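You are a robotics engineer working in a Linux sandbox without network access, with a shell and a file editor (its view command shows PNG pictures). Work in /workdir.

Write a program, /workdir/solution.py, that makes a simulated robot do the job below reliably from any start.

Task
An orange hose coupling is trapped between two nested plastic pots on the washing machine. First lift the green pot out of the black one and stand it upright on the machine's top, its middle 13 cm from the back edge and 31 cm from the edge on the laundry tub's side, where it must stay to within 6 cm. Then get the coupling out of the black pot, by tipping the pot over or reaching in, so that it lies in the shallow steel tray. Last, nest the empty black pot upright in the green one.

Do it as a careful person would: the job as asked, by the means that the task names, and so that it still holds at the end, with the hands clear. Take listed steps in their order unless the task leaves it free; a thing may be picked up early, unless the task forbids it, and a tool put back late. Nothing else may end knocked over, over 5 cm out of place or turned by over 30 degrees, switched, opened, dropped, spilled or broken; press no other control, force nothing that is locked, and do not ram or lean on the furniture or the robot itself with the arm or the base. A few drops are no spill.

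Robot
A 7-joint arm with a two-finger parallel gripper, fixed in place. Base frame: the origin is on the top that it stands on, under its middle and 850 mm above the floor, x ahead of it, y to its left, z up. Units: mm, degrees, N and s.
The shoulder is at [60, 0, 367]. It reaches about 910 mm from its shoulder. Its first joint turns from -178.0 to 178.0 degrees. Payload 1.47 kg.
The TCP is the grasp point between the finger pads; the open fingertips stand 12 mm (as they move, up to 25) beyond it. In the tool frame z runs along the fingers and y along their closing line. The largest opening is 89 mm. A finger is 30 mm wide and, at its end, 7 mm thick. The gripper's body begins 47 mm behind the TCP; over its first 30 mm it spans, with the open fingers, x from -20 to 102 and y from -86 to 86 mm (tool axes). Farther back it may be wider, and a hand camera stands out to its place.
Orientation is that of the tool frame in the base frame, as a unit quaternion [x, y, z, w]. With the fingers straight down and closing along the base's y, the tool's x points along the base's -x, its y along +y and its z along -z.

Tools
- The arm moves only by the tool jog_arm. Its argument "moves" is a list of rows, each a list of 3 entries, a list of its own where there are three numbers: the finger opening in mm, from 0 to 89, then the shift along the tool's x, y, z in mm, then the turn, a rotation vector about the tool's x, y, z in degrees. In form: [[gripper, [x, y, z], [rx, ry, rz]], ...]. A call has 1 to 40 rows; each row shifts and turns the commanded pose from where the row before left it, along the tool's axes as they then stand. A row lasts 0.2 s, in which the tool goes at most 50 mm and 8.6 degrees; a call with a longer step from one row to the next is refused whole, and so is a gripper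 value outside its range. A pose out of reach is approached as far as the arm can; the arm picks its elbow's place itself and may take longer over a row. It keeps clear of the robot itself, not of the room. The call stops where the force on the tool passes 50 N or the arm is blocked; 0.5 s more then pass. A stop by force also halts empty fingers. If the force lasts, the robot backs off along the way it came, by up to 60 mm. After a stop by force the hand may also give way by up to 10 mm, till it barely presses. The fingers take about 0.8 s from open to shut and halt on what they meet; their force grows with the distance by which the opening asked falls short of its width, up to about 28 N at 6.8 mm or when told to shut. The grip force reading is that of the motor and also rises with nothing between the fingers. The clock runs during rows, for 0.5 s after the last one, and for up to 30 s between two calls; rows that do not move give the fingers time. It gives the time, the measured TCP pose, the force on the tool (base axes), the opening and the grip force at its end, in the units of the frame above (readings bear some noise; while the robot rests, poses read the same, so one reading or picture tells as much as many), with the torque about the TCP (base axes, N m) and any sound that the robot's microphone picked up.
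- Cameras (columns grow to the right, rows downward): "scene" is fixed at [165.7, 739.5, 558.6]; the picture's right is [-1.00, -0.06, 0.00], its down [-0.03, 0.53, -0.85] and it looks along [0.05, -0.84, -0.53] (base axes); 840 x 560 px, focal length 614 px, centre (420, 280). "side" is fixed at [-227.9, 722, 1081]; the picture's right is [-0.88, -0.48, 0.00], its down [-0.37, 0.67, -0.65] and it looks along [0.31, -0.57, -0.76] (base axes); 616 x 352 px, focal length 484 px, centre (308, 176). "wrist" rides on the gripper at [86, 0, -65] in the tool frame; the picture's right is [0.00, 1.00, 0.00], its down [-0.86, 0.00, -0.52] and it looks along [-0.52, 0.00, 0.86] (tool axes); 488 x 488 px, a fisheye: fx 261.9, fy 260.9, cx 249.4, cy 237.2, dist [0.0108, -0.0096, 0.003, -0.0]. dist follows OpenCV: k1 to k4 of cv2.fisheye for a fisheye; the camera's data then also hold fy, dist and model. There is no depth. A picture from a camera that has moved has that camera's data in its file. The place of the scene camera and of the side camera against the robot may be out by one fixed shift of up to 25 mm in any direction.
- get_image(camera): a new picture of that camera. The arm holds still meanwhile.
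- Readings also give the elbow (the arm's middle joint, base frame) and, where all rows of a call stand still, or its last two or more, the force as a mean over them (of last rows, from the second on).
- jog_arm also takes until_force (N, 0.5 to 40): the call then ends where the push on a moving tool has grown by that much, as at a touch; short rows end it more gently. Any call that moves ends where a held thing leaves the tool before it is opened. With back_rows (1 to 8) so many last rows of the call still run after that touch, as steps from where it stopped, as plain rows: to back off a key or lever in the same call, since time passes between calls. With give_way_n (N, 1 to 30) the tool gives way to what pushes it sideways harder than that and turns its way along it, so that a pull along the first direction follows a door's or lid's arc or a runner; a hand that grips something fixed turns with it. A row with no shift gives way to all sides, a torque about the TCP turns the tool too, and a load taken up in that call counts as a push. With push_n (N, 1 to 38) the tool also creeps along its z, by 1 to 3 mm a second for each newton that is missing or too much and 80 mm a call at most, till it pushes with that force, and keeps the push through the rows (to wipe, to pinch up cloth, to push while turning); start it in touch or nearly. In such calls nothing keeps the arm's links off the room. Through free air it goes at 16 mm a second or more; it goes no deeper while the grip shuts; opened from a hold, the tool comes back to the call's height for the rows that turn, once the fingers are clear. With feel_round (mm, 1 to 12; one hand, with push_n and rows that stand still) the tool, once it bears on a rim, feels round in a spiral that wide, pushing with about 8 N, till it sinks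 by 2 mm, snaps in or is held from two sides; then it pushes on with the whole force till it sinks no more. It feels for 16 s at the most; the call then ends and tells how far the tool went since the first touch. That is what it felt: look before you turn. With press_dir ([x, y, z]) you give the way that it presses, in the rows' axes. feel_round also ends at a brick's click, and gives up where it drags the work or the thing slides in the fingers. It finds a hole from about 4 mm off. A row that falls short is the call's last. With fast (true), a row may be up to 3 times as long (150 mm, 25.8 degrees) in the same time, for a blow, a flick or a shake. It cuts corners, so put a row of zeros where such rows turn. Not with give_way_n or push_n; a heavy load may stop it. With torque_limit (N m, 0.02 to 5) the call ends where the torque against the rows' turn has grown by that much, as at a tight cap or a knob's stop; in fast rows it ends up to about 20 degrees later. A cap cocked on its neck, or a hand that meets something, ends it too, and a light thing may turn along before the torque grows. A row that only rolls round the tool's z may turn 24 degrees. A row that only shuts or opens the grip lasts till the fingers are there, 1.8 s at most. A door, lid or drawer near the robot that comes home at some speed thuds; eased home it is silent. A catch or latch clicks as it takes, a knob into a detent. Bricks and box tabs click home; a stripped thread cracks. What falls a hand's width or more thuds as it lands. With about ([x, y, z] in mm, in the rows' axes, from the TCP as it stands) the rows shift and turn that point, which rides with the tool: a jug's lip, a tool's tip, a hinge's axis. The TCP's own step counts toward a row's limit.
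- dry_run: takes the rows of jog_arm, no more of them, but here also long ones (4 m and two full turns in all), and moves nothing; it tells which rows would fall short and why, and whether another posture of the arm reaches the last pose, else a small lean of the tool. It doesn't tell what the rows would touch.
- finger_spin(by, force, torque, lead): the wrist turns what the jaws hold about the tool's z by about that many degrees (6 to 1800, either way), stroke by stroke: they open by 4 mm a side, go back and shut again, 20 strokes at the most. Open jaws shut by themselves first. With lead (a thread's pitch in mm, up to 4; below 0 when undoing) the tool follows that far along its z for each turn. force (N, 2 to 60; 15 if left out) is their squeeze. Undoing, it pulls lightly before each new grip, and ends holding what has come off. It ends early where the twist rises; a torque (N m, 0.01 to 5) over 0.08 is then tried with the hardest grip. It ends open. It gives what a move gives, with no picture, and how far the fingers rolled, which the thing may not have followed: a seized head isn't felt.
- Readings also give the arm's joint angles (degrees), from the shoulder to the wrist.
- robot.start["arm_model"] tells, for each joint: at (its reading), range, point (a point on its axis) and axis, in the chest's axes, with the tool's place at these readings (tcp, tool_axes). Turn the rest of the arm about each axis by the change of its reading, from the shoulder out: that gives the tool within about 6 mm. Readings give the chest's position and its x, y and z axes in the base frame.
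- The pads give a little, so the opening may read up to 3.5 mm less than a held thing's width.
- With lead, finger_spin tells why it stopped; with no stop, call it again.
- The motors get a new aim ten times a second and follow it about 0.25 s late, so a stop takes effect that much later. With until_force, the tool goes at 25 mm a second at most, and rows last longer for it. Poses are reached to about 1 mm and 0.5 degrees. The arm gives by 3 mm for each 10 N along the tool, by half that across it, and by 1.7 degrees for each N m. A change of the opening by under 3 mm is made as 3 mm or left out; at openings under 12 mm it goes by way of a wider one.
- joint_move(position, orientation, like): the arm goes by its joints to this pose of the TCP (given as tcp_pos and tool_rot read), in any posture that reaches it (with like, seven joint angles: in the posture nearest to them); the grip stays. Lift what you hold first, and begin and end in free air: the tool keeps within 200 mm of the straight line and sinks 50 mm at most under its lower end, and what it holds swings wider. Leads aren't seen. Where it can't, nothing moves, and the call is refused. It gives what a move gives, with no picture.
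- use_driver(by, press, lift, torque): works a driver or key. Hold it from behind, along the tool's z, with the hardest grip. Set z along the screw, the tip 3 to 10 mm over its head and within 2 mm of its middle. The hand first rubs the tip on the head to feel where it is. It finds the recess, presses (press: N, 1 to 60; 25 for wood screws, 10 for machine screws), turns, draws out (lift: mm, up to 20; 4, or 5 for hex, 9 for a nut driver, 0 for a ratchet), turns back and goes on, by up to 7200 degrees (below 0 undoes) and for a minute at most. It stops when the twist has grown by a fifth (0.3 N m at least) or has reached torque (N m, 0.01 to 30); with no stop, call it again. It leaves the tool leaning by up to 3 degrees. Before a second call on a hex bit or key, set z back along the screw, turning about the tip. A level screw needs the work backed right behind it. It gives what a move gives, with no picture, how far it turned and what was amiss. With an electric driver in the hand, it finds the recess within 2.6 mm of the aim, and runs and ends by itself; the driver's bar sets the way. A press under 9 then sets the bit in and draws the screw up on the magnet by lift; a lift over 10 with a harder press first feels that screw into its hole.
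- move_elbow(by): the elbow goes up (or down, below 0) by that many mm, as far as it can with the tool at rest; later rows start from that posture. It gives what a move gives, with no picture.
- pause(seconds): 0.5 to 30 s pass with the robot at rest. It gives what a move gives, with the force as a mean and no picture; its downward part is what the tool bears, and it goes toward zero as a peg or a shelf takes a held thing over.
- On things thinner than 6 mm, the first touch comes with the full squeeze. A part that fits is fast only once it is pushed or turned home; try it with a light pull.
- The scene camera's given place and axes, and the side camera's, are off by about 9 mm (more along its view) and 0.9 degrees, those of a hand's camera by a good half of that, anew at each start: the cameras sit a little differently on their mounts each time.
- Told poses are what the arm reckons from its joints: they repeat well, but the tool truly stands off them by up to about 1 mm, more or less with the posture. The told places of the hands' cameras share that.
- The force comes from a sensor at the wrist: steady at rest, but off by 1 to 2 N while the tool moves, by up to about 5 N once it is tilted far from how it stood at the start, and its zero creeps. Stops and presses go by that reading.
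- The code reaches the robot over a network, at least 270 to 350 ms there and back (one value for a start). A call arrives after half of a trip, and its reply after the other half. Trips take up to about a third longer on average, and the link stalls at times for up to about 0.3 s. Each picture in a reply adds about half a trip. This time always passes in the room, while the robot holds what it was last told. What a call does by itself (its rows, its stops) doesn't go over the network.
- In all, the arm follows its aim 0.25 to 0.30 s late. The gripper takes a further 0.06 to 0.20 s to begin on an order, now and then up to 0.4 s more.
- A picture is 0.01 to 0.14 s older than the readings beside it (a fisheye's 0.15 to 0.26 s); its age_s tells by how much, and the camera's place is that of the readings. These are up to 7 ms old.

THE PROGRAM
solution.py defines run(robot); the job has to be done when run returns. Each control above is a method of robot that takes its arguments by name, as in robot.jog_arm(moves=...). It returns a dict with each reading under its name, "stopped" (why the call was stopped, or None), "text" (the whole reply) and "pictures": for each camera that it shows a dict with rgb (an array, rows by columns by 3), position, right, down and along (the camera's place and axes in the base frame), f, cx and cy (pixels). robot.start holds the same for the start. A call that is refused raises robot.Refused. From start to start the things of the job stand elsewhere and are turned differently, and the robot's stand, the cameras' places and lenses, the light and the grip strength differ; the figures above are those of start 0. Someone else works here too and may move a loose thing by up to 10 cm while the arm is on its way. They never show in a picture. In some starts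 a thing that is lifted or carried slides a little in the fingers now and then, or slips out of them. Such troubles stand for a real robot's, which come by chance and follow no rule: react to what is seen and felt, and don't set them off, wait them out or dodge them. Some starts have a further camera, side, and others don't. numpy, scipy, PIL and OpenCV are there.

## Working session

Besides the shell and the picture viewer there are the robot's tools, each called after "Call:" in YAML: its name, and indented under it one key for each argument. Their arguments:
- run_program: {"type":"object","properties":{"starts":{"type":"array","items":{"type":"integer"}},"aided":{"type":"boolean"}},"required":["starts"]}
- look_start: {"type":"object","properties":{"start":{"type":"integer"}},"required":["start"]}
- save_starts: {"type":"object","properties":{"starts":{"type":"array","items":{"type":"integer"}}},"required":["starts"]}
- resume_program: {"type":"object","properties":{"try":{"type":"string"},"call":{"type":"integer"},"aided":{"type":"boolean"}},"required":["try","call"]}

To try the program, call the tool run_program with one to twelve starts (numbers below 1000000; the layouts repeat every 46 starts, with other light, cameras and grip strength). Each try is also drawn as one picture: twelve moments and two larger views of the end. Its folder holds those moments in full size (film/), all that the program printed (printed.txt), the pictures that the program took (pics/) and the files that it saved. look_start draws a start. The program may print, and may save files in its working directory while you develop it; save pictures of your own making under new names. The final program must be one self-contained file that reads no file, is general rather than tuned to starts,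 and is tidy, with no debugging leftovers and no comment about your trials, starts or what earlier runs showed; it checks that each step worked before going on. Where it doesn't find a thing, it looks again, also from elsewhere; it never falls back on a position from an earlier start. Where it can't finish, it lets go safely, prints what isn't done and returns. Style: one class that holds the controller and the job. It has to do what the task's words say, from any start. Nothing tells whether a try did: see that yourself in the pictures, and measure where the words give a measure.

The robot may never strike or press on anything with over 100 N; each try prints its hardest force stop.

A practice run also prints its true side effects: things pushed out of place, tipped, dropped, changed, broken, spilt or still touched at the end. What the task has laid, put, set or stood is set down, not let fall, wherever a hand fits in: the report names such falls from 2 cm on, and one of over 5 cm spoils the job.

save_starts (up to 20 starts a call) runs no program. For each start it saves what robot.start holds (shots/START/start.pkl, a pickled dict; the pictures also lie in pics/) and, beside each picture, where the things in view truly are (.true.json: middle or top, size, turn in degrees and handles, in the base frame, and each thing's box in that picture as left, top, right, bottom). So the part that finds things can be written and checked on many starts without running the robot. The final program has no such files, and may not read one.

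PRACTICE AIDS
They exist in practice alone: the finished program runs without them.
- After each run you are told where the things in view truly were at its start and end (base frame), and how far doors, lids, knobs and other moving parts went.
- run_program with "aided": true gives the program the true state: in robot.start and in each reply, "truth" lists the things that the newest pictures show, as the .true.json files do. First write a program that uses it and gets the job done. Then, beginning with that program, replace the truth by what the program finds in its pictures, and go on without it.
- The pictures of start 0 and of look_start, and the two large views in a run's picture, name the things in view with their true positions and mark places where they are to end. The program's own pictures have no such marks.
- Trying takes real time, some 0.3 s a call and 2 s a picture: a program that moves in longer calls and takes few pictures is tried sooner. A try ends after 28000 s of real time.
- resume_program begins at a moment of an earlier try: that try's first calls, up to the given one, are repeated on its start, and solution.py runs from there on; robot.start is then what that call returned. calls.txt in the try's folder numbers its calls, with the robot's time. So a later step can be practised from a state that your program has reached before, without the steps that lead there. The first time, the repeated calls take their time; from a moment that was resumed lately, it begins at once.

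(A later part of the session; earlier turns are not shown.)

```bash
cd /workdir && cat src/c_job.py; cat dev/hook.py
```

```text
# ---------------------------------------------------------------- the robot and its job

class PotJob:
    """Controller and job. A step that cannot be finished raises RuntimeError."""

    def __init__(self, robot):
        self.robot = robot
        self.reading = robot.start
        self.aim = self.pose
        self.opening = min(89.0, robot.start["grip_width"])
        self.mount = np.zeros(6)
        self.top = self.tray = self.sponge = self.coupling = None
        self.rims = {}
        self.held = None
        self.overviews = []

    def run(self):
        steps = [("find the pots and the machine's top", self.survey),
                 ("stand the green pot at its place", self.stand_green_pot),
                 ("lay the coupling in the tray", self.lay_coupling),
                 ("nest the black pot in the green one", self.nest_black_pot)]
        for done, (_, step) in enumerate(steps):
            try:
                step()
            except (RuntimeError, self.robot.Refused) as trouble:
                self.let_go()
                print(f"Stopped: {trouble}. Not done: " + "; ".join(name for name, _ in steps[done:]) + ".")
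                return
        print("Done: the coupling lies in the tray and the black pot is nested in the green one.")

    # ------------------------------------------------------------ moving

    @property
    def pose(self):
        return np.array(self.reading["tcp_pos"], float), Rotation.from_quat(self.reading["tool_rot"]).as_matrix()

    def follow(self, poses, step=40.0, **guard):
        """Jog straight from pose to pose; True if the last was reached."""
        rows, (position, axes) = [], self.aim
        for goal, goal_axes in poses:
            swing = turn_between(axes, goal_axes)
            count = int(max(1, np.ceil(np.linalg.norm(goal - position) / step), np.ceil(np.linalg.norm(swing) / 8)))
            for i in range(count):
                shift = (goal - position) / count @ axes @ turn(swing * i / count)
                rows.append([float(self.opening), shift.tolist(), (swing / count).tolist()])
            position, axes = goal, goal_axes
        for start in range(0, len(rows), 40):
            self.reading = self.robot.jog_arm(moves=rows[start:start + 40], **guard)
            if self.reading["stopped"]:
                break
        arrived = (not self.reading["stopped"] and np.linalg.norm(self.pose[0] - position) < 5
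                   and np.linalg.norm(turn_between(self.pose[1], axes)) < 3)
        self.aim = (position, axes) if arrived else self.pose
        return arrived

    def touch(self, pose, force, step=2.5):
        """Creep toward a pose until something resists; returns how far short of it the tool stopped."""
        self.follow([pose], step, until_force=force)
        return np.linalg.norm(self.pose[0] - pose[0])

    def rise_to(self, z, step=40.0):
        return self.aim[0][2] >= z or self.follow([(np.r_[self.aim[0][:2], z], self.aim[1])], step)

    def arc_to(self, pose, step=40.0, twist=None):
        """Jog round the robot's column to a pose; twist is the camera's heading against the arm's at the outset."""
        ends = []
        for position, axes in (self.aim, pose):
            heading = heading_of(axes[:, 1]) + 90
            ends.append(np.r_[bearing(position), apart(position, SHOULDER), position[2],
                              wrap(heading - bearing(position)), turn_between(down(heading), axes)])
        if twist is not None:
            ends[0][3] = twist + wrap(ends[0][3] - twist)
        count = int(np.abs(ends[1] - ends[0])[[0, 3]].max() // 7) + 1
        return self.follow([(SHOULDER + unit(way) * radius + z * UP, down(way + spin) @ turn(slant))
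                            for way, radius, z, spin, *slant in np.linspace(*ends, count + 1)[1:]], step)

    def posture(self, pose):
        """Joint angles for a pose, well inside their ranges and with the wrist little twisted; or None."""
        model, way = self.robot.start["arm_model"], bearing(pose[0])
        twist = wrap(heading_of(pose[1][:, 1]) + 90 - way)
        guess = [way, -15, 0, 140, 0, 50, -twist]
        if pose[1][2, 0] > 0.6:
            guess = [way - twist / 2, 10, 0, 140, -twist, -60, 0]
        chest = np.array(self.robot.start["chest axes"])
        joints = solve_arm(model, chest @ (pose[0] - self.robot.start["chest position"]), chest @ pose[1], guess)
        low, high = np.transpose(model["range"])
        if joints is None or np.any(joints < low + 5) or np.any(joints > high - 5):
            return None
        return joints if max(abs(joints[4]), abs(joints[6])) < 110 else None

    def swing_to(self, pose):
        """Go to a pose by the joints, which also sets the arm's posture right."""
        joints = self.posture(pose)
        if joints is None:
            return False
        self.reading = self.robot.joint_move(position=pose[0].tolist(), like=joints.tolist(),
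                                             orientation=Rotation.from_matrix(pose[1]).as_quat().tolist())
        arrived = not self.reading["stopped"] and np.linalg.norm(self.pose[0] - pose[0]) < 5
        self.aim = pose if arrived else self.pose
        return arrived

    def travel(self, pose, step=40.0):
        """Go to a pose through free air, over whatever stands between; True if it was reached."""
        flipped = pose[1][2, 0] > 0.6, self.aim[1][2, 0] > 0.6
        if flipped[0] != flipped[1]:
            above = np.r_[pose[0][:2], max(pose[0][2], 180)], pose[1]
            return self.rise_to(180, step) and self.swing_to(above) and self.follow([pose], step)
        z = self.cruise_height(pose)
        above = np.r_[pose[0][:2], max(pose[0][2], z)], pose[1]
        if not self.rise_to(z, step):
            return False
        if not self.arc_to(above, step) and (self.dropped() or not self.swing_to(above)):
            return False
        return pose[0][2] >= z or self.follow([pose], step)

    def cruise_height(self, pose):
        """A TCP height at which the hand and its load pass over the things near the way to a pose."""
        hang = 30.0 if self.held is None else max(30.0, -(self.held.points @ self.aim[1].T)[:, 2].min())
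        way = np.linspace(self.aim[0], pose[0], 12)
        near = [rim[2] for rim in self.rims.values() if apart(way, rim).min() < 160]
        return max([SPONGE_TOP] + near) + hang + 22

    def set_opening(self, opening):
        self.opening = opening
        self.reading = self.robot.jog_arm(moves=[[float(opening), [0, 0, 0], [0, 0, 0]]] * 2)

    def grasp(self, widths, name, points, **more):
        """Shut the fingers; if the width is that of the thing, note its points and pose in the tool's frame."""
        before = self.opening
        self.set_opening(0)
        if not widths[0] < self.reading["grip_width"] < widths[1]:
            self.set_opening(before)
            return False
        self.held = Record(name=name)
        self.note_hold(points, **more)
        return True

    def note_hold(self, points, origin, axis):
        position, axes = self.pose
        vars(self.held).update(points=(points - position) @ axes, origin=(origin - position) @ axes, axis=axis @ axes)

    def held_pose(self, pose=None):
        """Where the held thing's origin (a pot's rim, the coupling's foot) and axis are, with the tool at a pose."""
        position, axes = pose or self.pose
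        return position + axes @ self.held.origin, axes @ self.held.axis

    def dropped(self):
        """True, once, if what was held has left the fingers."""
        if self.held is None or self.reading["grip_width"] > (2.0 if self.held.name in POT_TINT else 10.0):
            return False
        self.held = None
        return True

    def release(self, opening, retreat):
        self.set_opening(opening)
        self.held = None
        self.follow([shifted(self.aim, retreat)], 15)

    def let_go(self):
        """Set down whatever is held where it is, and raise the hand."""
        self.dropped()
        if self.held is not None:
            lowest = (self.pose[0] + self.held.points @ self.pose[1].T)[:, 2].min()
            self.touch(shifted(self.aim, -(lowest + 5) * UP), 3)
            self.release(self.reading["grip_width"] + 16, -40 * self.aim[1][:, 2])
        self.rise_to(190)

    # ------------------------------------------------------------ room to move

    def obstacles(self, skip=()):
        found = {name: block(rim, (0, rim[2]), radius=RIM_OUT) for name, rim in self.rims.items()}
        if self.tray:
            found["tray"] = block(self.tray.centre, (0, TRAY_HEIGHT), TRAY_SIZE, self.tray.yaw)
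        if self.sponge:
            found["sponge"] = self.sponge
        if self.top:
            back = self.top.centre + self.top.axes[:, 1] * TOP_SIZE[1] / 2
            found["wall"] = block(back + 100 * self.top.axes[:, 1], (0, 2000), (3000, 200), self.top.yaw)
            found["towel"] = block(back + 130 * self.top.axes[:, 0], (325, 590), (360, 140), self.top.yaw)
        return STAND + [obstacle for name, obstacle in found.items() if name not in skip]

    def clearance(self, points, skip=()):
        return min(gap_to(obstacle, points).min() for obstacle in self.obstacles(skip))

    def choose(self, options, opening, skip=(), wanted=15.0):
        """The cheapest of these (cost, pose) options that the arm reaches with room for the hand; or None."""
        ranked = []
        for cost, pose in options:
            points = hand_points(pose, opening)
            room = min(self.clearance(points, skip), points[:, 2].min() + 10)
            if room > 1:
                ranked.append((cost + 8 * max(0, wanted - room), pose))
        return next((pose for _, pose in sorted(ranked, key=first) if self.posture(pose) is not None), None)

    def headings(self, point):
        """Camera headings for work at a point, each with the cost of turning the wrist there."""
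        now = heading_of(self.aim[1][:, 1]) + 90
        return [(0.3 * abs(twist) + 0.1 * abs(wrap(bearing(point) + twist - now)), bearing(point) + twist)
                for twist in np.arange(-90.0, 91, 15)]

    # ------------------------------------------------------------ looking

    def look(self):
        picture = self.robot.get_image(camera="wrist")["pictures"]["wrist"]
        view = without_hand(remounted(make_view(picture), self.mount), self.pose, self.reading["grip_width"])
        if self.held is not None:
            view.unmasked = view
            view = without(view, self.pose[0] + self.held.points @ self.pose[1].T)
        return view

    def look_down_on(self, point, z):
        """A view with the camera nearly over a point and the TCP at about height z."""
        options = [(cost + 2 * (80 - back) + lift, (point * FLAT - back * unit(heading) + (z + lift) * UP, down(heading)))
                   for cost, heading in self.headings(point) for back in (80, 60, 30, -20) for lift in (0, 60)]
        pose = self.choose(options, self.opening)
        if pose is not None:
            self.travel(pose)
        return self.look()

    def search(self, find, near, z):
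        """Look for a thing over where it was last, then from the overviews, and then from over where it shows."""
        for overview in [None] + self.overviews:
            if overview is not None:
                self.travel(overview)
                found = find(self.look())
                if found is None:
                    continue
                near = found.centre
            for _ in range(3):
                found = find(self.look_down_on(near, z))
                if found is None:
                    break
                if apart(found.centre, near) < 25:
                    return found
                near = found.centre
        return None

    def see_pot(self, view, colour, middle=None, half=330):
        """Note where an upright pot is, if the view shows it."""
        heights = (POT_HEIGHT, STACKED_RIM if colour == "green" else NESTED_RIM)
        rim = find_rim(view, colour, self.top.centre if middle is None else middle, half, heights)
        if rim is None or not 65 < rim.centre[2] < 150 or within_top(self.top, rim.centre) < 0:
            return None
        self.rims[colour] = rim.centre
        return rim

    def seek_pot(self, colour):
        rim = self.search(lambda view: self.see_pot(view, colour), self.rims[colour], self.rims[colour][2] + 70)
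        if rim is None:
            raise RuntimeError(f"the {colour} pot is nowhere to be seen upright")
        return rim.centre

    def see_others(self, view):
        """Note where the tray and the sponge are, if the view shows them."""
        for rim in self.rims.values():
            view = without(view, pot_points(rim, UP))
        self.tray = find_tray(view, self.top.centre, 320) or self.tray
        self.sponge = find_sponge(view, self.top) or self.sponge

    # ------------------------------------------------------------ step 0: where everything is

    def survey(self):
        way = self.leave_start()
        views, stack = [], None
        for change in (0, -40, 30, -60, 60):
            pose = SHOULDER + 250 * unit(way + change) + 410 * UP, down(way + change)
            if self.top and self.clearance(hand_points(pose, self.opening)) < 15 or not self.travel(pose):
                continue
            self.overviews.append(pose)
            views.append(self.look())
            self.top = find_top(views)
            stack = find_rim(views[-1], "green", SHOULDER, 480, [STACKED_RIM]) or stack
            if len(views) > 1 and self.top and stack:
                break
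        else:
            raise RuntimeError("the stacked pots or the machine's edges were not found")
        self.calibrate(stack.centre)
        views = [remounted(view, self.mount) for view in views]
        self.top = find_top(views) or self.top
        for view in views:
            self.see_others(view)

    def leave_start(self):
        """Bring the hand to a good posture over the pots, as the fixed cameras show them; returns their bearing."""
        score, rim = max((spot_rim(make_view(picture), "green", SHOULDER, STACKED_RIM, 480)
                          for picture in self.robot.start["pictures"].values()), key=first)
        way = bearing(rim if score > 0.4 else self.aim[0])
        if self.aim[0][2] < 300:
            outward = max(0, 220 - apart(self.aim[0], SHOULDER)) * unit(bearing(self.aim[0]))
            self.follow([(self.aim[0] * FLAT + outward + 310 * UP, self.aim[1])])
        pose = SHOULDER + 250 * unit(way) + 410 * UP, down(way)
        self.arc_to(pose, twist=-self.reading["joint angles"][6])
        self.swing_to(pose)
        self.set_opening(89)
        return way

    def calibrate(self, rim):
        """Find how the hand camera really sits, from several views of the green pot's rim."""
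        for _ in range(3):
            views, centres = [], []
            for outward, z, twist, tilt in ((0, 330, -65, 0), (0, 215, -65, 0), (40, 225, 0, -25), (0, 215, 65, 0)):
< truncated lines 304-391 >
...ange(0.0, within + 1, 10) for a in AROUND[::10]])
        for place in places[within_top(self.top, places) > 60]:
            if self.clearance(pot_points(place + POT_HEIGHT * UP, UP)) > 12:
                return place + POT_HEIGHT * UP
        return None

    def stand_pot(self, near, within):
        """Stand the held pot on the top, near a point."""
        self.rims.pop(self.held.name, None)
        for _ in range(3):
            rim = self.free_place(near, within)
            pose = None if rim is None else self.pot_pose(rim)
            if pose is None:
                raise RuntimeError("there is no room to stand the pot")
            if not self.carry_pot(shifted(pose, 55 * UP)):
                return
            self.see_others(self.see_held_pot())
            if self.clearance(pot_points(rim, UP)) > 5:
                pose = self.pot_pose(rim, headings=[(0, heading_of(pose[1][:, 1]) + 90)]) or pose
                self.follow([shifted(pose, 25 * UP)], 15)
                if self.set_pot_down(pose):
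                    return
        raise RuntimeError("the pot meets something before it stands")

    @property
    def goal(self):
        return self.top.centre + self.top.axes @ [GOAL_FROM_TUB_SIDE - TOP_SIZE[0] / 2, TOP_SIZE[1] / 2 - GOAL_FROM_BACK, 0]

    def at_goal(self, rim, height):
        return apart(rim, self.goal) < 48 and abs(rim[2] - height) < 8

    def stand_green_pot(self):
        for _ in range(6):
            if self.pick_pot("green", 28):
                if apart(self.held_pose()[0], self.rims["black"]) < 120 or self.rims["green"][2] > 100:
                    self.rims["black"] = np.r_[self.rims["green"][:2], POT_HEIGHT]
                self.stand_pot(self.goal, 40)
            if self.at_goal(self.seek_pot("green"), POT_HEIGHT):
                return
        raise RuntimeError("the green pot would not stay in the fingers or at its place")

    def nest_black_pot(self):
        for _ in range(6):
            rim = self.seek_pot("black")
            if self.at_goal(rim, NESTED_RIM):
                return
            if self.pick_pot("black", 21):
                self.put_in_green_pot()
        raise RuntimeError("the black pot would not go into the green one")

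    def put_in_green_pot(self):
        self.rims.pop("black")
        for _ in range(4):
            green = self.rims["green"]
            pose = self.pot_pose(np.r_[green[:2], NESTED_RIM], ["green"])
            if pose is None:
                raise RuntimeError("there is no room for the hand at the green pot")
            drop = POT_HEIGHT + green[2] - NESTED_RIM
            if not self.carry_pot(shifted(pose, (drop + 22) * UP)):
                return
            seen = self.see_pot(self.see_held_pot(), "green", green, 130)
            if not seen:
                continue
            if apart(seen.centre, green) < 6:
                heading = heading_of(pose[1][:, 1]) + 90
                pose = self.pot_pose(np.r_[seen.centre[:2], NESTED_RIM], ["green"], [(0, heading)]) or pose
                self.follow([shifted(pose, (drop + 20) * UP)], 10)
                if self.set_pot_down(pose):
                    return
        raise RuntimeError("the black pot does not find its way into the green one")

    # ------------------------------------------------------------ the coupling

    def see_coupling(self, view):
        """Note the coupling's pose and what it rests on, if the view shows it."""
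        region = self.top.centre + rectangle(TOP_SIZE + 20, self.top.yaw, 50)[0]
        outline = orange_outline(view, region)
        if outline is None:
            return None
        rough = onto_plane(view, outline.mean(0), 20)
        self.see_pot(view, "black")
        floor, place = 0.0, "top"
        if apart(rough, self.rims["black"]) < 30:
            floor, place = POT_FLOOR, "pot"
        elif self.tray and within_tray(self.tray, rough) > 0:
            floor, place = TRAY_FLOOR, "tray"
        self.coupling = fit_coupling(view, outline, floor)
        self.coupling.place, self.coupling.stands = place, self.coupling.axis[2] > 0.5
        return self.coupling

    def seek_coupling(self, near):
        def find(view):
            self.see_others(view)
            if self.see_coupling(view):
                return self.coupling
            return None

        found = self.search(find, near, 150)
        if found is None:
            raise RuntimeError("the coupling is nowhere to be seen")
        return found

    def lay_coupling(self):
        near = self.rims["black"]
        for _ in range(10):
            coupling = self.seek_coupling(near)
            if coupling.place == "tray" and not coupling.stands:
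                return
            if coupling.place == "pot" and not coupling.stands:
                raise RuntimeError("the coupling has fallen over inside the black pot")
            if not coupling.stands:
                held = self.pick_lying(coupling)
            elif coupling.place != "pot" and self.side_grip(coupling.foot) is not None:
                held = self.pick_from_side(coupling)
            else:
                held = self.pick_by_neck(coupling)
            near = self.coupling.centre
            if held:
                near = self.stand_coupling() if self.held.axis[2] < -0.85 else self.put_in_tray()
        raise RuntimeError("the coupling would not stay in the fingers or in the tray")

    def take_coupling(self, pose, approach, widths):
        """Check from nearby that the coupling is still there, then go in and lift it; True if it is then held."""
        before = self.coupling
        if pose is None or not self.travel(shifted(pose, approach)):
            return False
        now = self.see_coupling(self.look())
        if now is None or apart(now.centre, before.centre) > 10:
            return False
        points = coupling_points(before.foot, before.axis)
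        held = self.touch(pose, 5, 4) < 7 and self.grasp(widths, "coupling", points, origin=before.foot, axis=before.axis)
        self.follow([shifted(self.aim, approach[2] * UP)], 12)
        return held and not self.dropped()

    def pick_by_neck(self, coupling):
        """Take the standing coupling from straight above, reaching into the pot if it is in there."""
        self.set_opening(34)
        place = coupling.foot
        if coupling.place == "pot":
            middle = np.r_[self.rims["black"][:2], POT_FLOOR]
            place = middle + (place - middle) * min(0.5, 3 / max(apart(place, middle), 0.1))
        options = [(cost, (place + 55 * UP, down(heading))) for cost, heading in self.headings(place)]
        return self.take_coupling(self.choose(options, 34, ["black"] * (coupling.place == "pot")), 80 * UP, (13, 31))

    def side_grip(self, foot):
        """The hand's pose that takes the standing coupling's base with the fingers well tilted, or None."""
        options = []
        for twist in (-100, -85, -70, -55, -40, 40, 55, 70, 85, 100):
            axes = down(bearing(foot) + twist, 52)
            options.append((abs(abs(twist) - 60), (foot + 13 * UP + 3 * axes[:, 0] - 24 * axes[:, 2], axes)))
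        return self.choose(options, 46, wanted=12)

    def pick_from_side(self, coupling):
        self.set_opening(46)
        return self.take_coupling(self.side_grip(coupling.foot), 70 * UP, (27, 38))

    def pick_lying(self, coupling):
        self.set_opening(46)
        place = coupling.foot + 11 * coupling.axis
        options = [(abs(wrap(heading - bearing(place))) / 3, (place + 14 * UP, down(heading)))
                   for heading in heading_of(coupling.axis) + np.array([0, 180])]
        return self.take_coupling(self.choose(options, 46, ["tray"]), 80 * UP, (24, 38))

    def stand_coupling(self):
        """Stand the coupling on the top where it can be gripped from the side; returns where it is left."""
        here = self.held_pose()[0] * FLAT
        places = self.top.centre + np.array(list(product(range(-240, 241, 15), range(-220, 221, 15), [0]))) @ self.top.axes.T
        room = np.min([gap_to(obstacle, places + 10 * UP) for obstacle in self.obstacles()], 0)
        cost = apart(places, here) + 4 * np.maximum(0, 75 - room) + np.maximum(0, 100 - within_top(self.top, places))
        usable = (room > 38) & (apart(places, SHOULDER) > 240)
        for place in places[usable][np.argsort(cost[usable])][:80]:
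            options = [(cost, (place - down(heading) @ self.held.origin, down(heading))) for cost, heading in self.headings(place)]
            pose = self.choose(options, 44) if self.side_grip(place) is not None else None
            if pose is not None:
                break
        else:
            raise RuntimeError("there is no room to stand the coupling")
        if self.travel(shifted(pose, 35 * UP), 25):
            self.touch(shifted(pose, -10 * UP), 3)
        if not self.dropped() and self.held is not None and self.held_pose()[0][2] > 26:
            raise RuntimeError("the coupling meets something before it stands")
        self.release(44, 40 * UP)
        return self.pose[0] * FLAT

    def see_held_coupling(self):
        """Look how the coupling sits in the fingers; returns the view."""
        view = self.look()
        foot, axis = self.held_pose()
        outline = orange_outline(view, coupling_points(foot, axis))
        if outline is not None:
            fit = fit_held_coupling(view, outline, self.pose[1], foot, axis)
            if fit.misfit < 1.2 and np.linalg.norm(fit.foot + 20 * fit.axis - foot - 20 * axis) > 5:
                self.note_hold(coupling_points(fit.foot, fit.axis), fit.foot, fit.axis)
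        return view

    def tray_pose(self, nuts):
        """The hand's pose that has the held coupling, nearly on its side, on the freest part of the tray's floor."""
        tray, options = self.tray, []
        edges = tray.centre + np.array(list(product(range(-54, 55, 2), range(-38, 39, 2), [TRAY_FLOOR]))) @ frame(tray.yaw).T
        for side, skew, tilt in product((0, 180), (-12, -6, 0, 6, 12), (-14, 0)):
            axes = down(tray.yaw + side + skew, tilt)
            axis = axes @ self.held.axis
            room = np.full(len(edges), 7.0)
            for along, radius in ((8, 16), (17, 16), (30, 12), (42, 8)):
                middles = edges + along * unit(heading_of(axis))
                room = np.min([room, within_tray(tray, middles) - radius]
                              + [apart(middles, nut) - radius - NUT_RADIUS for nut in nuts], 0)
            room = np.minimum(room, within_tray(tray, edges) - 2)
            best = np.argmax(room - 0.001 * apart(edges, tray.centre))
            under = UP - axis * axis[2]
            foot = edges[best] + COUPLING[0, 0] * under / np.linalg.norm(under)
            position = foot - axes @ self.held.origin
            position[2] = TRAY_FLOOR - (self.held.points @ axes.T)[:, 2].min()
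            options.append((abs(COUPLING_LYING - tilt_of(axis)) - 6 * room[best] + 0.1 * abs(skew), (position, axes)))
        return self.choose(options, 40, ["tray"], wanted=8)

    def put_in_tray(self):
        """Lay the held coupling in the tray; returns where it is left."""
        def find(view):
            self.dropped()
            tray = find_tray(view, self.top.centre, 320)
            if tray:
                self.tray, tray.nuts = tray, find_nuts(view, tray)
            return tray

        for _ in range(3):
            if not self.tray:
                self.search(find, self.top.centre, 150)
            if not self.tray:
                break
            middle = self.tray.centre
            heading = self.tray.yaw + 180 * (abs(wrap(self.tray.yaw - bearing(middle))) > 90)
            self.travel((SHOULDER + max(apart(middle, SHOULDER) - 20, 245) * unit(bearing(middle)) + 140 * UP, down(heading, -10)), 25)
            if self.dropped() or self.held is None:
                return self.pose[0] * FLAT
            if not find(self.see_held_coupling()):
                self.search(find, middle, 150)
            if self.held is None or apart(self.tray.centre, middle) > 30:
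                continue
            pose = self.tray_pose(self.tray.nuts)
            if pose is None:
                break
            if self.follow([shifted(pose, 70 * UP), shifted(pose, 35 * UP)], 20):
                self.touch(shifted(pose, -8 * UP), 2.5)
            if self.dropped() or self.pose[0][2] - pose[0][2] < 16:
                self.release(self.reading["grip_width"] + 7, 50 * UP)
                return self.tray.centre
        raise RuntimeError("the coupling could not be set down in the tray")


def run(robot):
    PotJob(robot).run()


# ---- dev hook
import pickle as _pk, time as _tm, traceback as _tb, sys as _sys
_run=run
def run(robot):
    log=[]; f=open('out.txt','w'); t0=_tm.process_time()
    def who():
        return '<'.join([x.name for x in _tb.extract_stack()[::-1] if x.filename==_run.__code__.co_filename and x.name not in('who','call','run','find','follow','<lambda>','look')][:4])
    class Spy:
        Refused=robot.Refused; start=robot.start; last=robot.start
        def __getattr__(s,name):
            def call(**k):
                try: r=getattr(robot,name)(**k)
                except robot.Refused as e: print('REFUSED',name,who(),e,file=f,flush=True); raise
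                if name=='get_image':
                    log.append((f'{len(log)}',k['camera'],r['pictures'][k['camera']],{a:b for a,b in s.last.items() if a!='pictures'},r.get('truth'),who(),job.mount.copy()))
                    T=[(t['name'][:4],[int(x) for x in t['centre']],t.get('tilt')) for t in r.get('truth') or [] if t['name'] in('plastic pot','hose coupling','parts tray')]
                    print(f'PIC{len(log)-1}',who(),str(T).replace(' ','').replace("'",''),file=f,flush=True)
                else:
                    Spy.last=r; I=lambda a:str([int(round(x)) for x in a]).replace(' ','')
                    print(f"{r['time']:.0f} {name[:3]}",who(),I(r['tcp_pos']),'F'+I(r['ft_force']),f"w{r['grip_width']}",I(r['joint angles']),(r['stopped'] or '')[:60],file=f,flush=True)
                return r
            return call
    job=PotJob(Spy()); job.say=lambda *a:print('  #',*a,file=f,flush=True)
    def wrapm(n,fmt):
        m=getattr(job,n)
        def w(*a,**k):
            r=m(*a,**k)
            if r is not None: job.say(n,fmt(r,*a))
            else: job.say(n,None)
            return r
        setattr(job,n,w)
    R=lambda a:str(np.round(a,1).tolist()).replace(' ','')
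    wrapm('see_pot',lambda r,*a:f'{a[1]} {R(r.centre)} {r.share:.2f} {r.score:.2f}')
    wrapm('see_coupling',lambda r,*a:f'{r.place} {R(r.foot+23*r.axis)} stands={r.stands} {r.misfit:.1f}')
    try:
        (DEV if 'DEV' in globals() else PotJob.run)(job)
    finally:
        job.say('mount',R(job.mount),'top',job.top and (R(job.top.centre),job.top.yaw,round(job.top.score,2)),'cpu',round(_tm.process_time()-t0))
        _pk.dump(log,open('log.pkl','wb'))
```

```bash
cd /workdir && sed -n 298,395p src/c_job.py
```

```text
    def calibrate(self, rim):
        """Find how the hand camera really sits, from several views of the green pot's rim."""
        for _ in range(3):
            views, centres = [], []
            for outward, z, twist, tilt in ((0, 330, -65, 0), (0, 215, -65, 0), (40, 225, 0, -25), (0, 215, 65, 0)):
                way = bearing(rim)
                radius = max(apart(rim, SHOULDER) + outward, 240)
                self.travel((SHOULDER + radius * unit(way) + z * UP, down(way + twist, tilt)))
                view = self.look()
                found = find_rim(view, "green", self.top.centre, 330, [STACKED_RIM])
                if found:
                    rim = found.centre
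                    self.rims = {"green": np.r_[rim[:2], STACKED_RIM], "black": np.r_[rim[:2], POT_HEIGHT]}
                    views.append(view)
                    centres.append(rim)
            if len(views) >= 3:
                mount, centre, share = fit_mount(views, centres)
                if share > 0.55:
                    self.mount = mount
                    self.rims = {"green": centre, "black": np.r_[centre[:2], POT_HEIGHT]}
                    return
        raise RuntimeError("the views of the green pot do not agree")

    # ------------------------------------------------------------ the pots

    def pick_pot(self, colour, depth):
        """Pinch a pot's wall, depth below its rim, and lift it a little; True if it is then held."""
        self.set_opening(36)
        for _ in range(4):
            rim = self.rims[colour]
            stacked = [name for name, other in self.rims.items() if apart(other, rim) < 25]
            options = []
            for cost, heading in self.headings(rim):
                axes = down(heading, 0, -POT_TAPER)
                options.append((cost, (rim - PINCH_RADIUS * down(heading)[:, 1] - (25 - depth) * axes[:, 2], axes)))
            pose = self.choose(options, 36, stacked)
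            if pose is None or not self.travel(shifted(pose, -55 * pose[1][:, 2])):
                return False
            if not self.see_pot(self.look(), colour, rim, 130):
                return False
            if np.linalg.norm(self.rims[colour] - rim) < 3:
                break
        else:
            return False
        if self.touch(pose, 6, 5) < 6 and self.grasp((2.5, 16), colour, pot_points(rim, UP), origin=rim, axis=UP):
            self.follow([shifted(self.aim, 15 * UP)], 5)
            return not self.dropped()
        self.follow([shifted(pose, -55 * pose[1][:, 2])], 15)
        return False

    def see_held_pot(self):
        """Look how the pot sits in the fingers; returns the view."""
        view = self.look()
        rim = fit_held_pot(view.unmasked, self.pose[1], *self.held_pose())
        if rim.share > 0.4:
            self.note_hold(pot_points(rim.centre, rim.axis), rim.centre, rim.axis)
        return view

    def pot_pose(self, rim, skip=(), headings=None):
        """The hand's pose that has the held pot upright with its rim at a place, or None."""
        options = []
        for cost, heading in headings or self.headings(rim):
            axes = down(heading, 0, -POT_TAPER)
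            axes = righting(axes @ self.held.axis) @ axes
            options.append((cost, (rim - axes @ self.held.origin, axes)))
        return self.choose(options, 30, skip, wanted=25)

    def carry_pot(self, pose):
        """Carry the held pot to a pose; False if it slipped out."""
        colour = self.held.name
        source = self.rims.pop(colour, None)
        arrived = self.travel(pose, 25)
        if self.dropped() or self.held is None:
            self.rims[colour] = np.r_[self.pose[0][:2], POT_HEIGHT]
            return False
        if not arrived:
            raise RuntimeError(f"the way is barred for the {colour} pot")
        return True

    def set_pot_down(self, pose):
        """Lower the held pot until it stands, near this pose, and let go; False if it met something sooner."""
        colour = self.held.name
        lowest = shifted(pose, -12 * UP)
        if self.touch(lowest, 3) > 25 and not self.dropped() and self.touch(lowest, 4) > 34 and not self.dropped():
            self.follow([shifted(self.aim, 25 * UP)], 10)
            return False
        self.rims[colour] = self.held_pose()[0] if self.held else np.r_[pose[0][:2], POT_HEIGHT]
        self.release(30, -60 * self.aim[1][:, 2])
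        return True

    def free_place(self, near, within):
        """The place nearest to a point where the held pot can stand clear of everything, or None."""
        places = near * FLAT + np.array([r * unit(a) for r in np.arange(0.0, within + 1, 10) for a in AROUND[::10]])
        for place in places[within_top(self.top, places) > 60]:
            if self.clearance(pot_points(place + POT_HEIGHT * UP, UP)) > 12:
                return place + POT_HEIGHT * UP
        return None
```

```bash
cd /workdir && cut -c1-190 runs/008_start3/out.txt | tail -75; ls runs/008_start3 runs/008_start3/film; cat dev/show.py dev/mont.py dev/ld.py
```

```text
12 jog arc_to<leave_start<survey [204,204,409] F[1,0,0] w88.8 [-62,-99,30,131,48,139,-82] 
17 joi swing_to<leave_start<survey [204,204,410] F[1,0,0] w88.8 [53,-46,1,141,1,85,-1] 
18 jog set_opening<leave_start<survey [204,204,410] F[1,0,0] w88.8 [53,-46,1,140,1,85,-1] 
19 jog arc_to<travel<survey [204,204,410] F[1,0,0] w88.8 [53,-46,1,140,1,85,-1] 
PIC0 survey [(plas,[200,242,93],0),(part,[327,101,11],0),(plas,[200,243,41],0)]
26 jog arc_to<travel<survey [301,64,410] F[0,0,0] w88.8 [33,-47,-12,140,-9,86,11] 
PIC1 survey [(plas,[200,242,93],0),(part,[327,101,11],0),(plas,[200,243,41],0)]
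34 jog arc_to<travel<calibrate<survey [174,256,330] F[1,0,0] w88.8 [43,-41,19,150,13,70,52] 
PIC2 calibrate<survey [(plas,[200,242,93],0),(part,[327,101,11],0),(plas,[200,243,41],0)]
36 jog arc_to<travel<calibrate<survey [193,242,215] F[0,0,0] w88.8 [41,-31,23,164,16,47,53] 
PIC3 calibrate<survey [(plas,[200,242,93],0),(part,[327,101,11],0),(plas,[200,243,41],0)]
40 jog arc_to<travel<calibrate<survey [212,279,225] F[1,0,0] w88.8 [46,0,16,134,0,72,0] 
PIC4 calibrate<survey [(plas,[200,242,93],0),(part,[327,101,11],0),(plas,[200,243,41],0)]
44 jog arc_to<travel<calibrate<survey [194,233,215] F[0,0,0] w88.8 [59,-31,2,165,1,46,-66] 
PIC5 calibrate<survey [(plas,[200,242,93],0),(part,[327,101,11],0),(plas,[200,243,41],0)]
56 jog set_opening<pick_pot<stand_green_pot [194,234,215] F[0,0,0] w36.4 [59,-31,2,165,1,46,-66] 
59 jog arc_to<travel<pick_pot<stand_green_pot [155,269,186] F[0,0,0] w36.4 [45,-23,35,162,4,40,14] 
60 jog travel<pick_pot<stand_green_pot [155,268,186] F[1,0,0] w36.4 [45,-23,35,162,4,40,14] 
PIC6 pick_pot<stand_green_pot [(plas,[200,242,93],0),(part,[327,101,11],0),(plas,[200,243,41],0)]
  # see_pot green [198.8,242.3,133.2] 0.83 0.89
64 jog touch<pick_pot<stand_green_pot [164,263,131] F[1,0,0] w36.4 [35,-10,40,165,-9,26,23] 
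66 jog set_opening<grasp<pick_pot<stand_green_pot [164,264,131] F[1,0,0] w9.2 [35,-10,40,165,-9,26,23] 
68 jog pick_pot<stand_green_pot [164,263,146] F[1,0,0] w9.2 [39,-14,38,165,-3,30,18] 
69 jog rise_to<travel<carry_pot<stand_pot [164,264,182] F[1,0,0] w9.2 [44,-23,34,163,3,39,12] 
74 jog arc_to<travel<carry_pot<stand_pot [318,-31,182] F[0,0,0] w9.2 [-6,-25,6,167,-12,41,24] 
76 jog travel<carry_pot<stand_pot<stand_green_pot [318,-30,133] F[1,0,0] w9.2 [-10,-13,9,169,-18,28,31] 
PIC7 see_held_pot<stand_pot<stand_green_pot [(plas,[306,-71,94],0),(part,[327,101,11],0),(plas,[200,243,41],0)]
81 jog stand_pot<stand_green_pot [317,-31,101] F[1,0,0] w9.2 [-15,-3,11,167,-32,21,42] 
84 jog touch<set_pot_down<stand_pot<stand_green_pot [317,-31,79] F[0,0,1] w9.2 [-16,4,9,165,-45,17,53] stopped in row 11: the force on the tool changed by as much 
85 jog set_opening<release<set_pot_down<stand_pot [317,-31,79] F[0,0,0] w30.4 [-16,4,9,165,-46,17,53] 
87 jog release<set_pot_down<stand_pot<stand_green_pot [320,-19,138] F[1,0,0] w30.4 [-9,-13,12,168,-17,30,33] 
91 jog arc_to<travel<look_down_on<search [307,10,155] F[0,-1,0] w30.4 [-10,-24,16,173,12,32,85] 
PIC8 look_down_on<search<seek_pot<stand_green_pot [(plas,[304,-71,41],0),(part,[327,101,11],0),(plas,[200,243,41],0)]
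  # see_pot green [304.3,-71.4,82.1] 1.00 1.06
97 jog arc_to<travel<look_down_on<search [116,241,151] F[1,0,0] w30.4 [50,-26,35,172,28,33,58] 
PIC9 look_down_on<search<seek_coupling<lay_coupling [(plas,[304,-71,41],0),(hose,[200,242,29],0),(part,[327,101,11],0),(plas,[200,243,41],0)]
  # see_pot black [199.0,242.7,81.8] 1.00 1.08
  # see_coupling pot [198.7,242.6,28.5] stands=True 0.6
102 jog set_opening<pick_by_neck<lay_coupling [117,241,151] F[1,-1,0] w34.4 [50,-26,35,172,28,33,57] 
106 jog arc_to<travel<take_coupling<pick_by_neck [198,243,142] F[1,-1,0] w34.4 [45,-13,17,167,9,26,-7] 
PIC10 take_coupling<pick_by_neck<lay_coupling [(plas,[304,-71,41],0),(hose,[200,242,29],0),(part,[327,101,11],0),(plas,[200,243,41],0)]
  # see_pot black [199.0,242.8,81.9] 0.79 0.96
  # see_coupling pot [195.8,238.5,28.5] stands=True 0.9
111 jog touch<take_coupling<pick_by_neck<lay_coupling [196,242,61] F[1,0,0] w34.4 [48,11,8,166,-16,4,11] 
113 jog set_opening<grasp<take_coupling<pick_by_neck [196,242,62] F[1,0,0] w25.6 [48,11,8,166,-16,4,12] 
115 jog take_coupling<pick_by_neck<lay_coupling [197,242,142] F[0,0,0] w25.6 [43,-14,20,167,11,26,-8] 
116 jog rise_to<travel<stand_coupling<lay_coupling [197,242,161] F[1,0,0] w25.6 [41,-19,22,167,14,32,-10] 
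119 jog arc_to<travel<stand_coupling<lay_coupling [318,249,160] F[1,0,0] w25.6 [27,-2,17,151,2,31,-1] 
120 jog travel<stand_coupling<lay_coupling [316,249,91] F[1,-1,0] w25.6 [28,12,14,152,-10,17,7] 
125 jog touch<stand_coupling<lay_coupling [317,250,56] F[0,0,0] w25.6 [32,20,9,150,-15,11,12] stopped in row 17: the force on the tool changed by as much 
126 jog set_opening<release<stand_coupling<lay_coupling [317,250,56] F[1,0,0] w44.4 [32,20,9,150,-15,11,12] 
128 jog release<stand_coupling<lay_coupling [316,250,95] F[1,0,0] w44.4 [27,11,15,152,-9,18,7] 
129 jog rise_to<travel<look_down_on<search [317,250,134] F[1,0,0] w44.4 [25,3,19,152,-2,25,1] 
131 jog arc_to<travel<look_down_on<search [258,194,150] F[0,0,0] w44.4 [29,-16,18,167,11,28,-7] 
PIC11 look_down_on<search<seek_coupling<lay_coupling [(plas,[304,-71,41],0),(hose,[318,251,23],0),(part,[327,101,11],0),(plas,[198,244,41],0)]
  # see_pot black [196.9,243.8,81.8] 0.82 0.85
  # see_coupling top [317.5,250.8,22.5] stands=True 0.2
136 jog set_opening<pick_from_side<lay_coupling [258,194,150] F[1,0,0] w44.4 [29,-16,18,167,11,28,-7] 
137 jog rise_to<travel<take_coupling<pick_from_side [259,194,180] F[1,0,0] w44.4 [29,-23,17,166,11,37,-8] 
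141 joi swing_to<travel<take_coupling<pick_from_side [320,234,180] F[1,0,0] w44.4 [1,28,-1,143,-105,-54,10] 
142 jog travel<take_coupling<pick_from_side<lay_coupling [320,234,99] F[0,0,0] w44.4 [-2,45,1,140,-97,-51,-6] 
PIC12 take_coupling<pick_from_side<lay_coupling [(plas,[304,-71,41],0),(hose,[318,251,23],0),(part,[327,101,11],0),(plas,[198,244,41],0)]
  # see_pot black [197.2,243.0,81.9] 0.97 0.76
  # see_coupling top [317.6,250.3,22.5] stands=True 0.1
148 jog touch<take_coupling<pick_from_side<lay_coupling [320,234,29] F[1,0,0] w44.4 [-3,59,2,134,-91,-49,-16] 
150 jog set_opening<grasp<take_coupling<pick_from_side [320,234,30] F[1,-1,2] w34.4 [-3,59,2,134,-91,-49,-16] 
152 jog take_coupling<pick_from_side<lay_coupling [320,234,99] F[0,0,0] w34.4 [-3,44,1,140,-97,-50,-6] 
153 jog rise_to<travel<put_in_tray<lay_coupling [320,233,179] F[0,0,0] w34.4 [0,28,0,143,-106,-54,10] 
REFUSED joint_move swing_to<travel<put_in_tray<lay_coupling it found no way there; nothing moved
163 jog touch<let_go [321,232,79] F[0,0,0] w34.4 [-4,49,2,139,-96,-50,-9] 
168 jog touch<let_go [321,230,30] F[1,0,1] w34.4 [-5,59,2,134,-92,-48,-16] stopped in row 22: the force on the tool changed by as much 
170 jog set_opening<release<let_go [321,231,30] F[1,0,0] w50.0 [-5,59,2,134,-92,-48,-16] 
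171 jog release<let_go [326,199,54] F[1,0,0] w50.0 [-6,54,-1,135,-99,-51,-11] 
174 jog rise_to<let_go [324,201,109] F[0,0,0] w50.0 [0,43,-7,140,-102,-56,-4] stopped in row 4: the arm was blocked (forearm on something 
  # mount [0.8,-1.2,-12.3,-0.2,-0.2,0.2] top ('[212.0,40.0,0.0]', np.float64(-135.0), 1.71) cpu 31
runs/008_start3:
calls.txt
film
film.png
log.pkl
out.txt
pics
printed.txt
solution.py

runs/008_start3/film:
00_0s.png
01_17s.png
02_34s.png
03_40s.png
04_64s.png
05_81s.png
06_97s.png
07_111s.png
08_126s.png
09_136s.png
10_163s.png
11_174s.png
import sys,pickle,numpy as np
from PIL import Image, ImageDraw
def show(run,tags,out='/tmp/a.png',cols=4,w=380):
    L=pickle.load(open(f'{run}/log.pkl','rb')); ims=[]
    for e in L:
        if e[0] in tags:
            im=Image.fromarray(e[2]['rgb'])
            if e[1]=='scene': im=im.crop((120,100,580,560))
            im=im.resize((w,w),Image.LANCZOS); ImageDraw.Draw(im).text((3,3),e[0],fill=(255,255,0)); ims.append(im)
    M=Image.new('RGB',(w*cols,w*((len(ims)+cols-1)//cols)))
    for k,i in enumerate(ims): M.paste(i,((k%cols)*w,(k//cols)*w))
    M.save(out)
if __name__=='__main__': show(sys.argv[1],sys.argv[2:])
import sys
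from PIL import Image, ImageDraw
def mont(files,out,cols=3,w=None,crop=None):
    ims=[Image.open(f).convert('RGB') for f in files]
    if crop: ims=[i.crop(crop) for i in ims]
    if w: ims=[i.resize((w,int(i.height*w/i.width)),Image.LANCZOS) for i in ims]
    W=max(i.width for i in ims);H=max(i.height for i in ims)
    M=Image.new('RGB',(W*cols,H*((len(ims)+cols-1)//cols)))
    for k,(i,f) in enumerate(zip(ims,files)):
        ImageDraw.Draw(i).text((3,3),'/'.join(f.split('/')[-3:]),fill=(255,255,0)); M.paste(i,((k%cols)*W,(k//cols)*H))
    M.save(out)
if __name__=='__main__':
    mont(sys.argv[4:],sys.argv[1],int(sys.argv[2]),int(sys.argv[3]) or None)
import sys,pickle,glob,json
sys.path.insert(0,'/workdir/src')
from v import *
RUNS=['runs/006_start1']+[f'runs/007_start{s}' for s in (0,2,3,5,6,7,12,15)]
def load(run):
    out={}
    for tag,cam,p,l,T in pickle.load(open(f'/workdir/{run}/log.pkl','rb')):
        v=make_view(p); v.l=l; v.T=T; v.tcp=np.array(l['tcp_pos']); v.R=Rotation.from_quat(l['tool_rot']).as_matrix()
        if cam=='wrist': v=without_hand(v,(v.tcp,v.R),l["grip_width"])
        out[tag]=v
    return out
def u8(rgb): return np.clip(rgb*200,0,255).astype(np.uint8)
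def save(ims,cols,path='/tmp/a.png'):
    h,w=ims[0].shape[:2]
    ims=list(ims)+[np.zeros_like(ims[0])]*(-len(ims)%cols)
    M=np.vstack([np.hstack(ims[i:i+cols]) for i in range(0,len(ims),cols)])
    cv2.imwrite(path,M[...,::-1] if M.ndim==3 else M)
```

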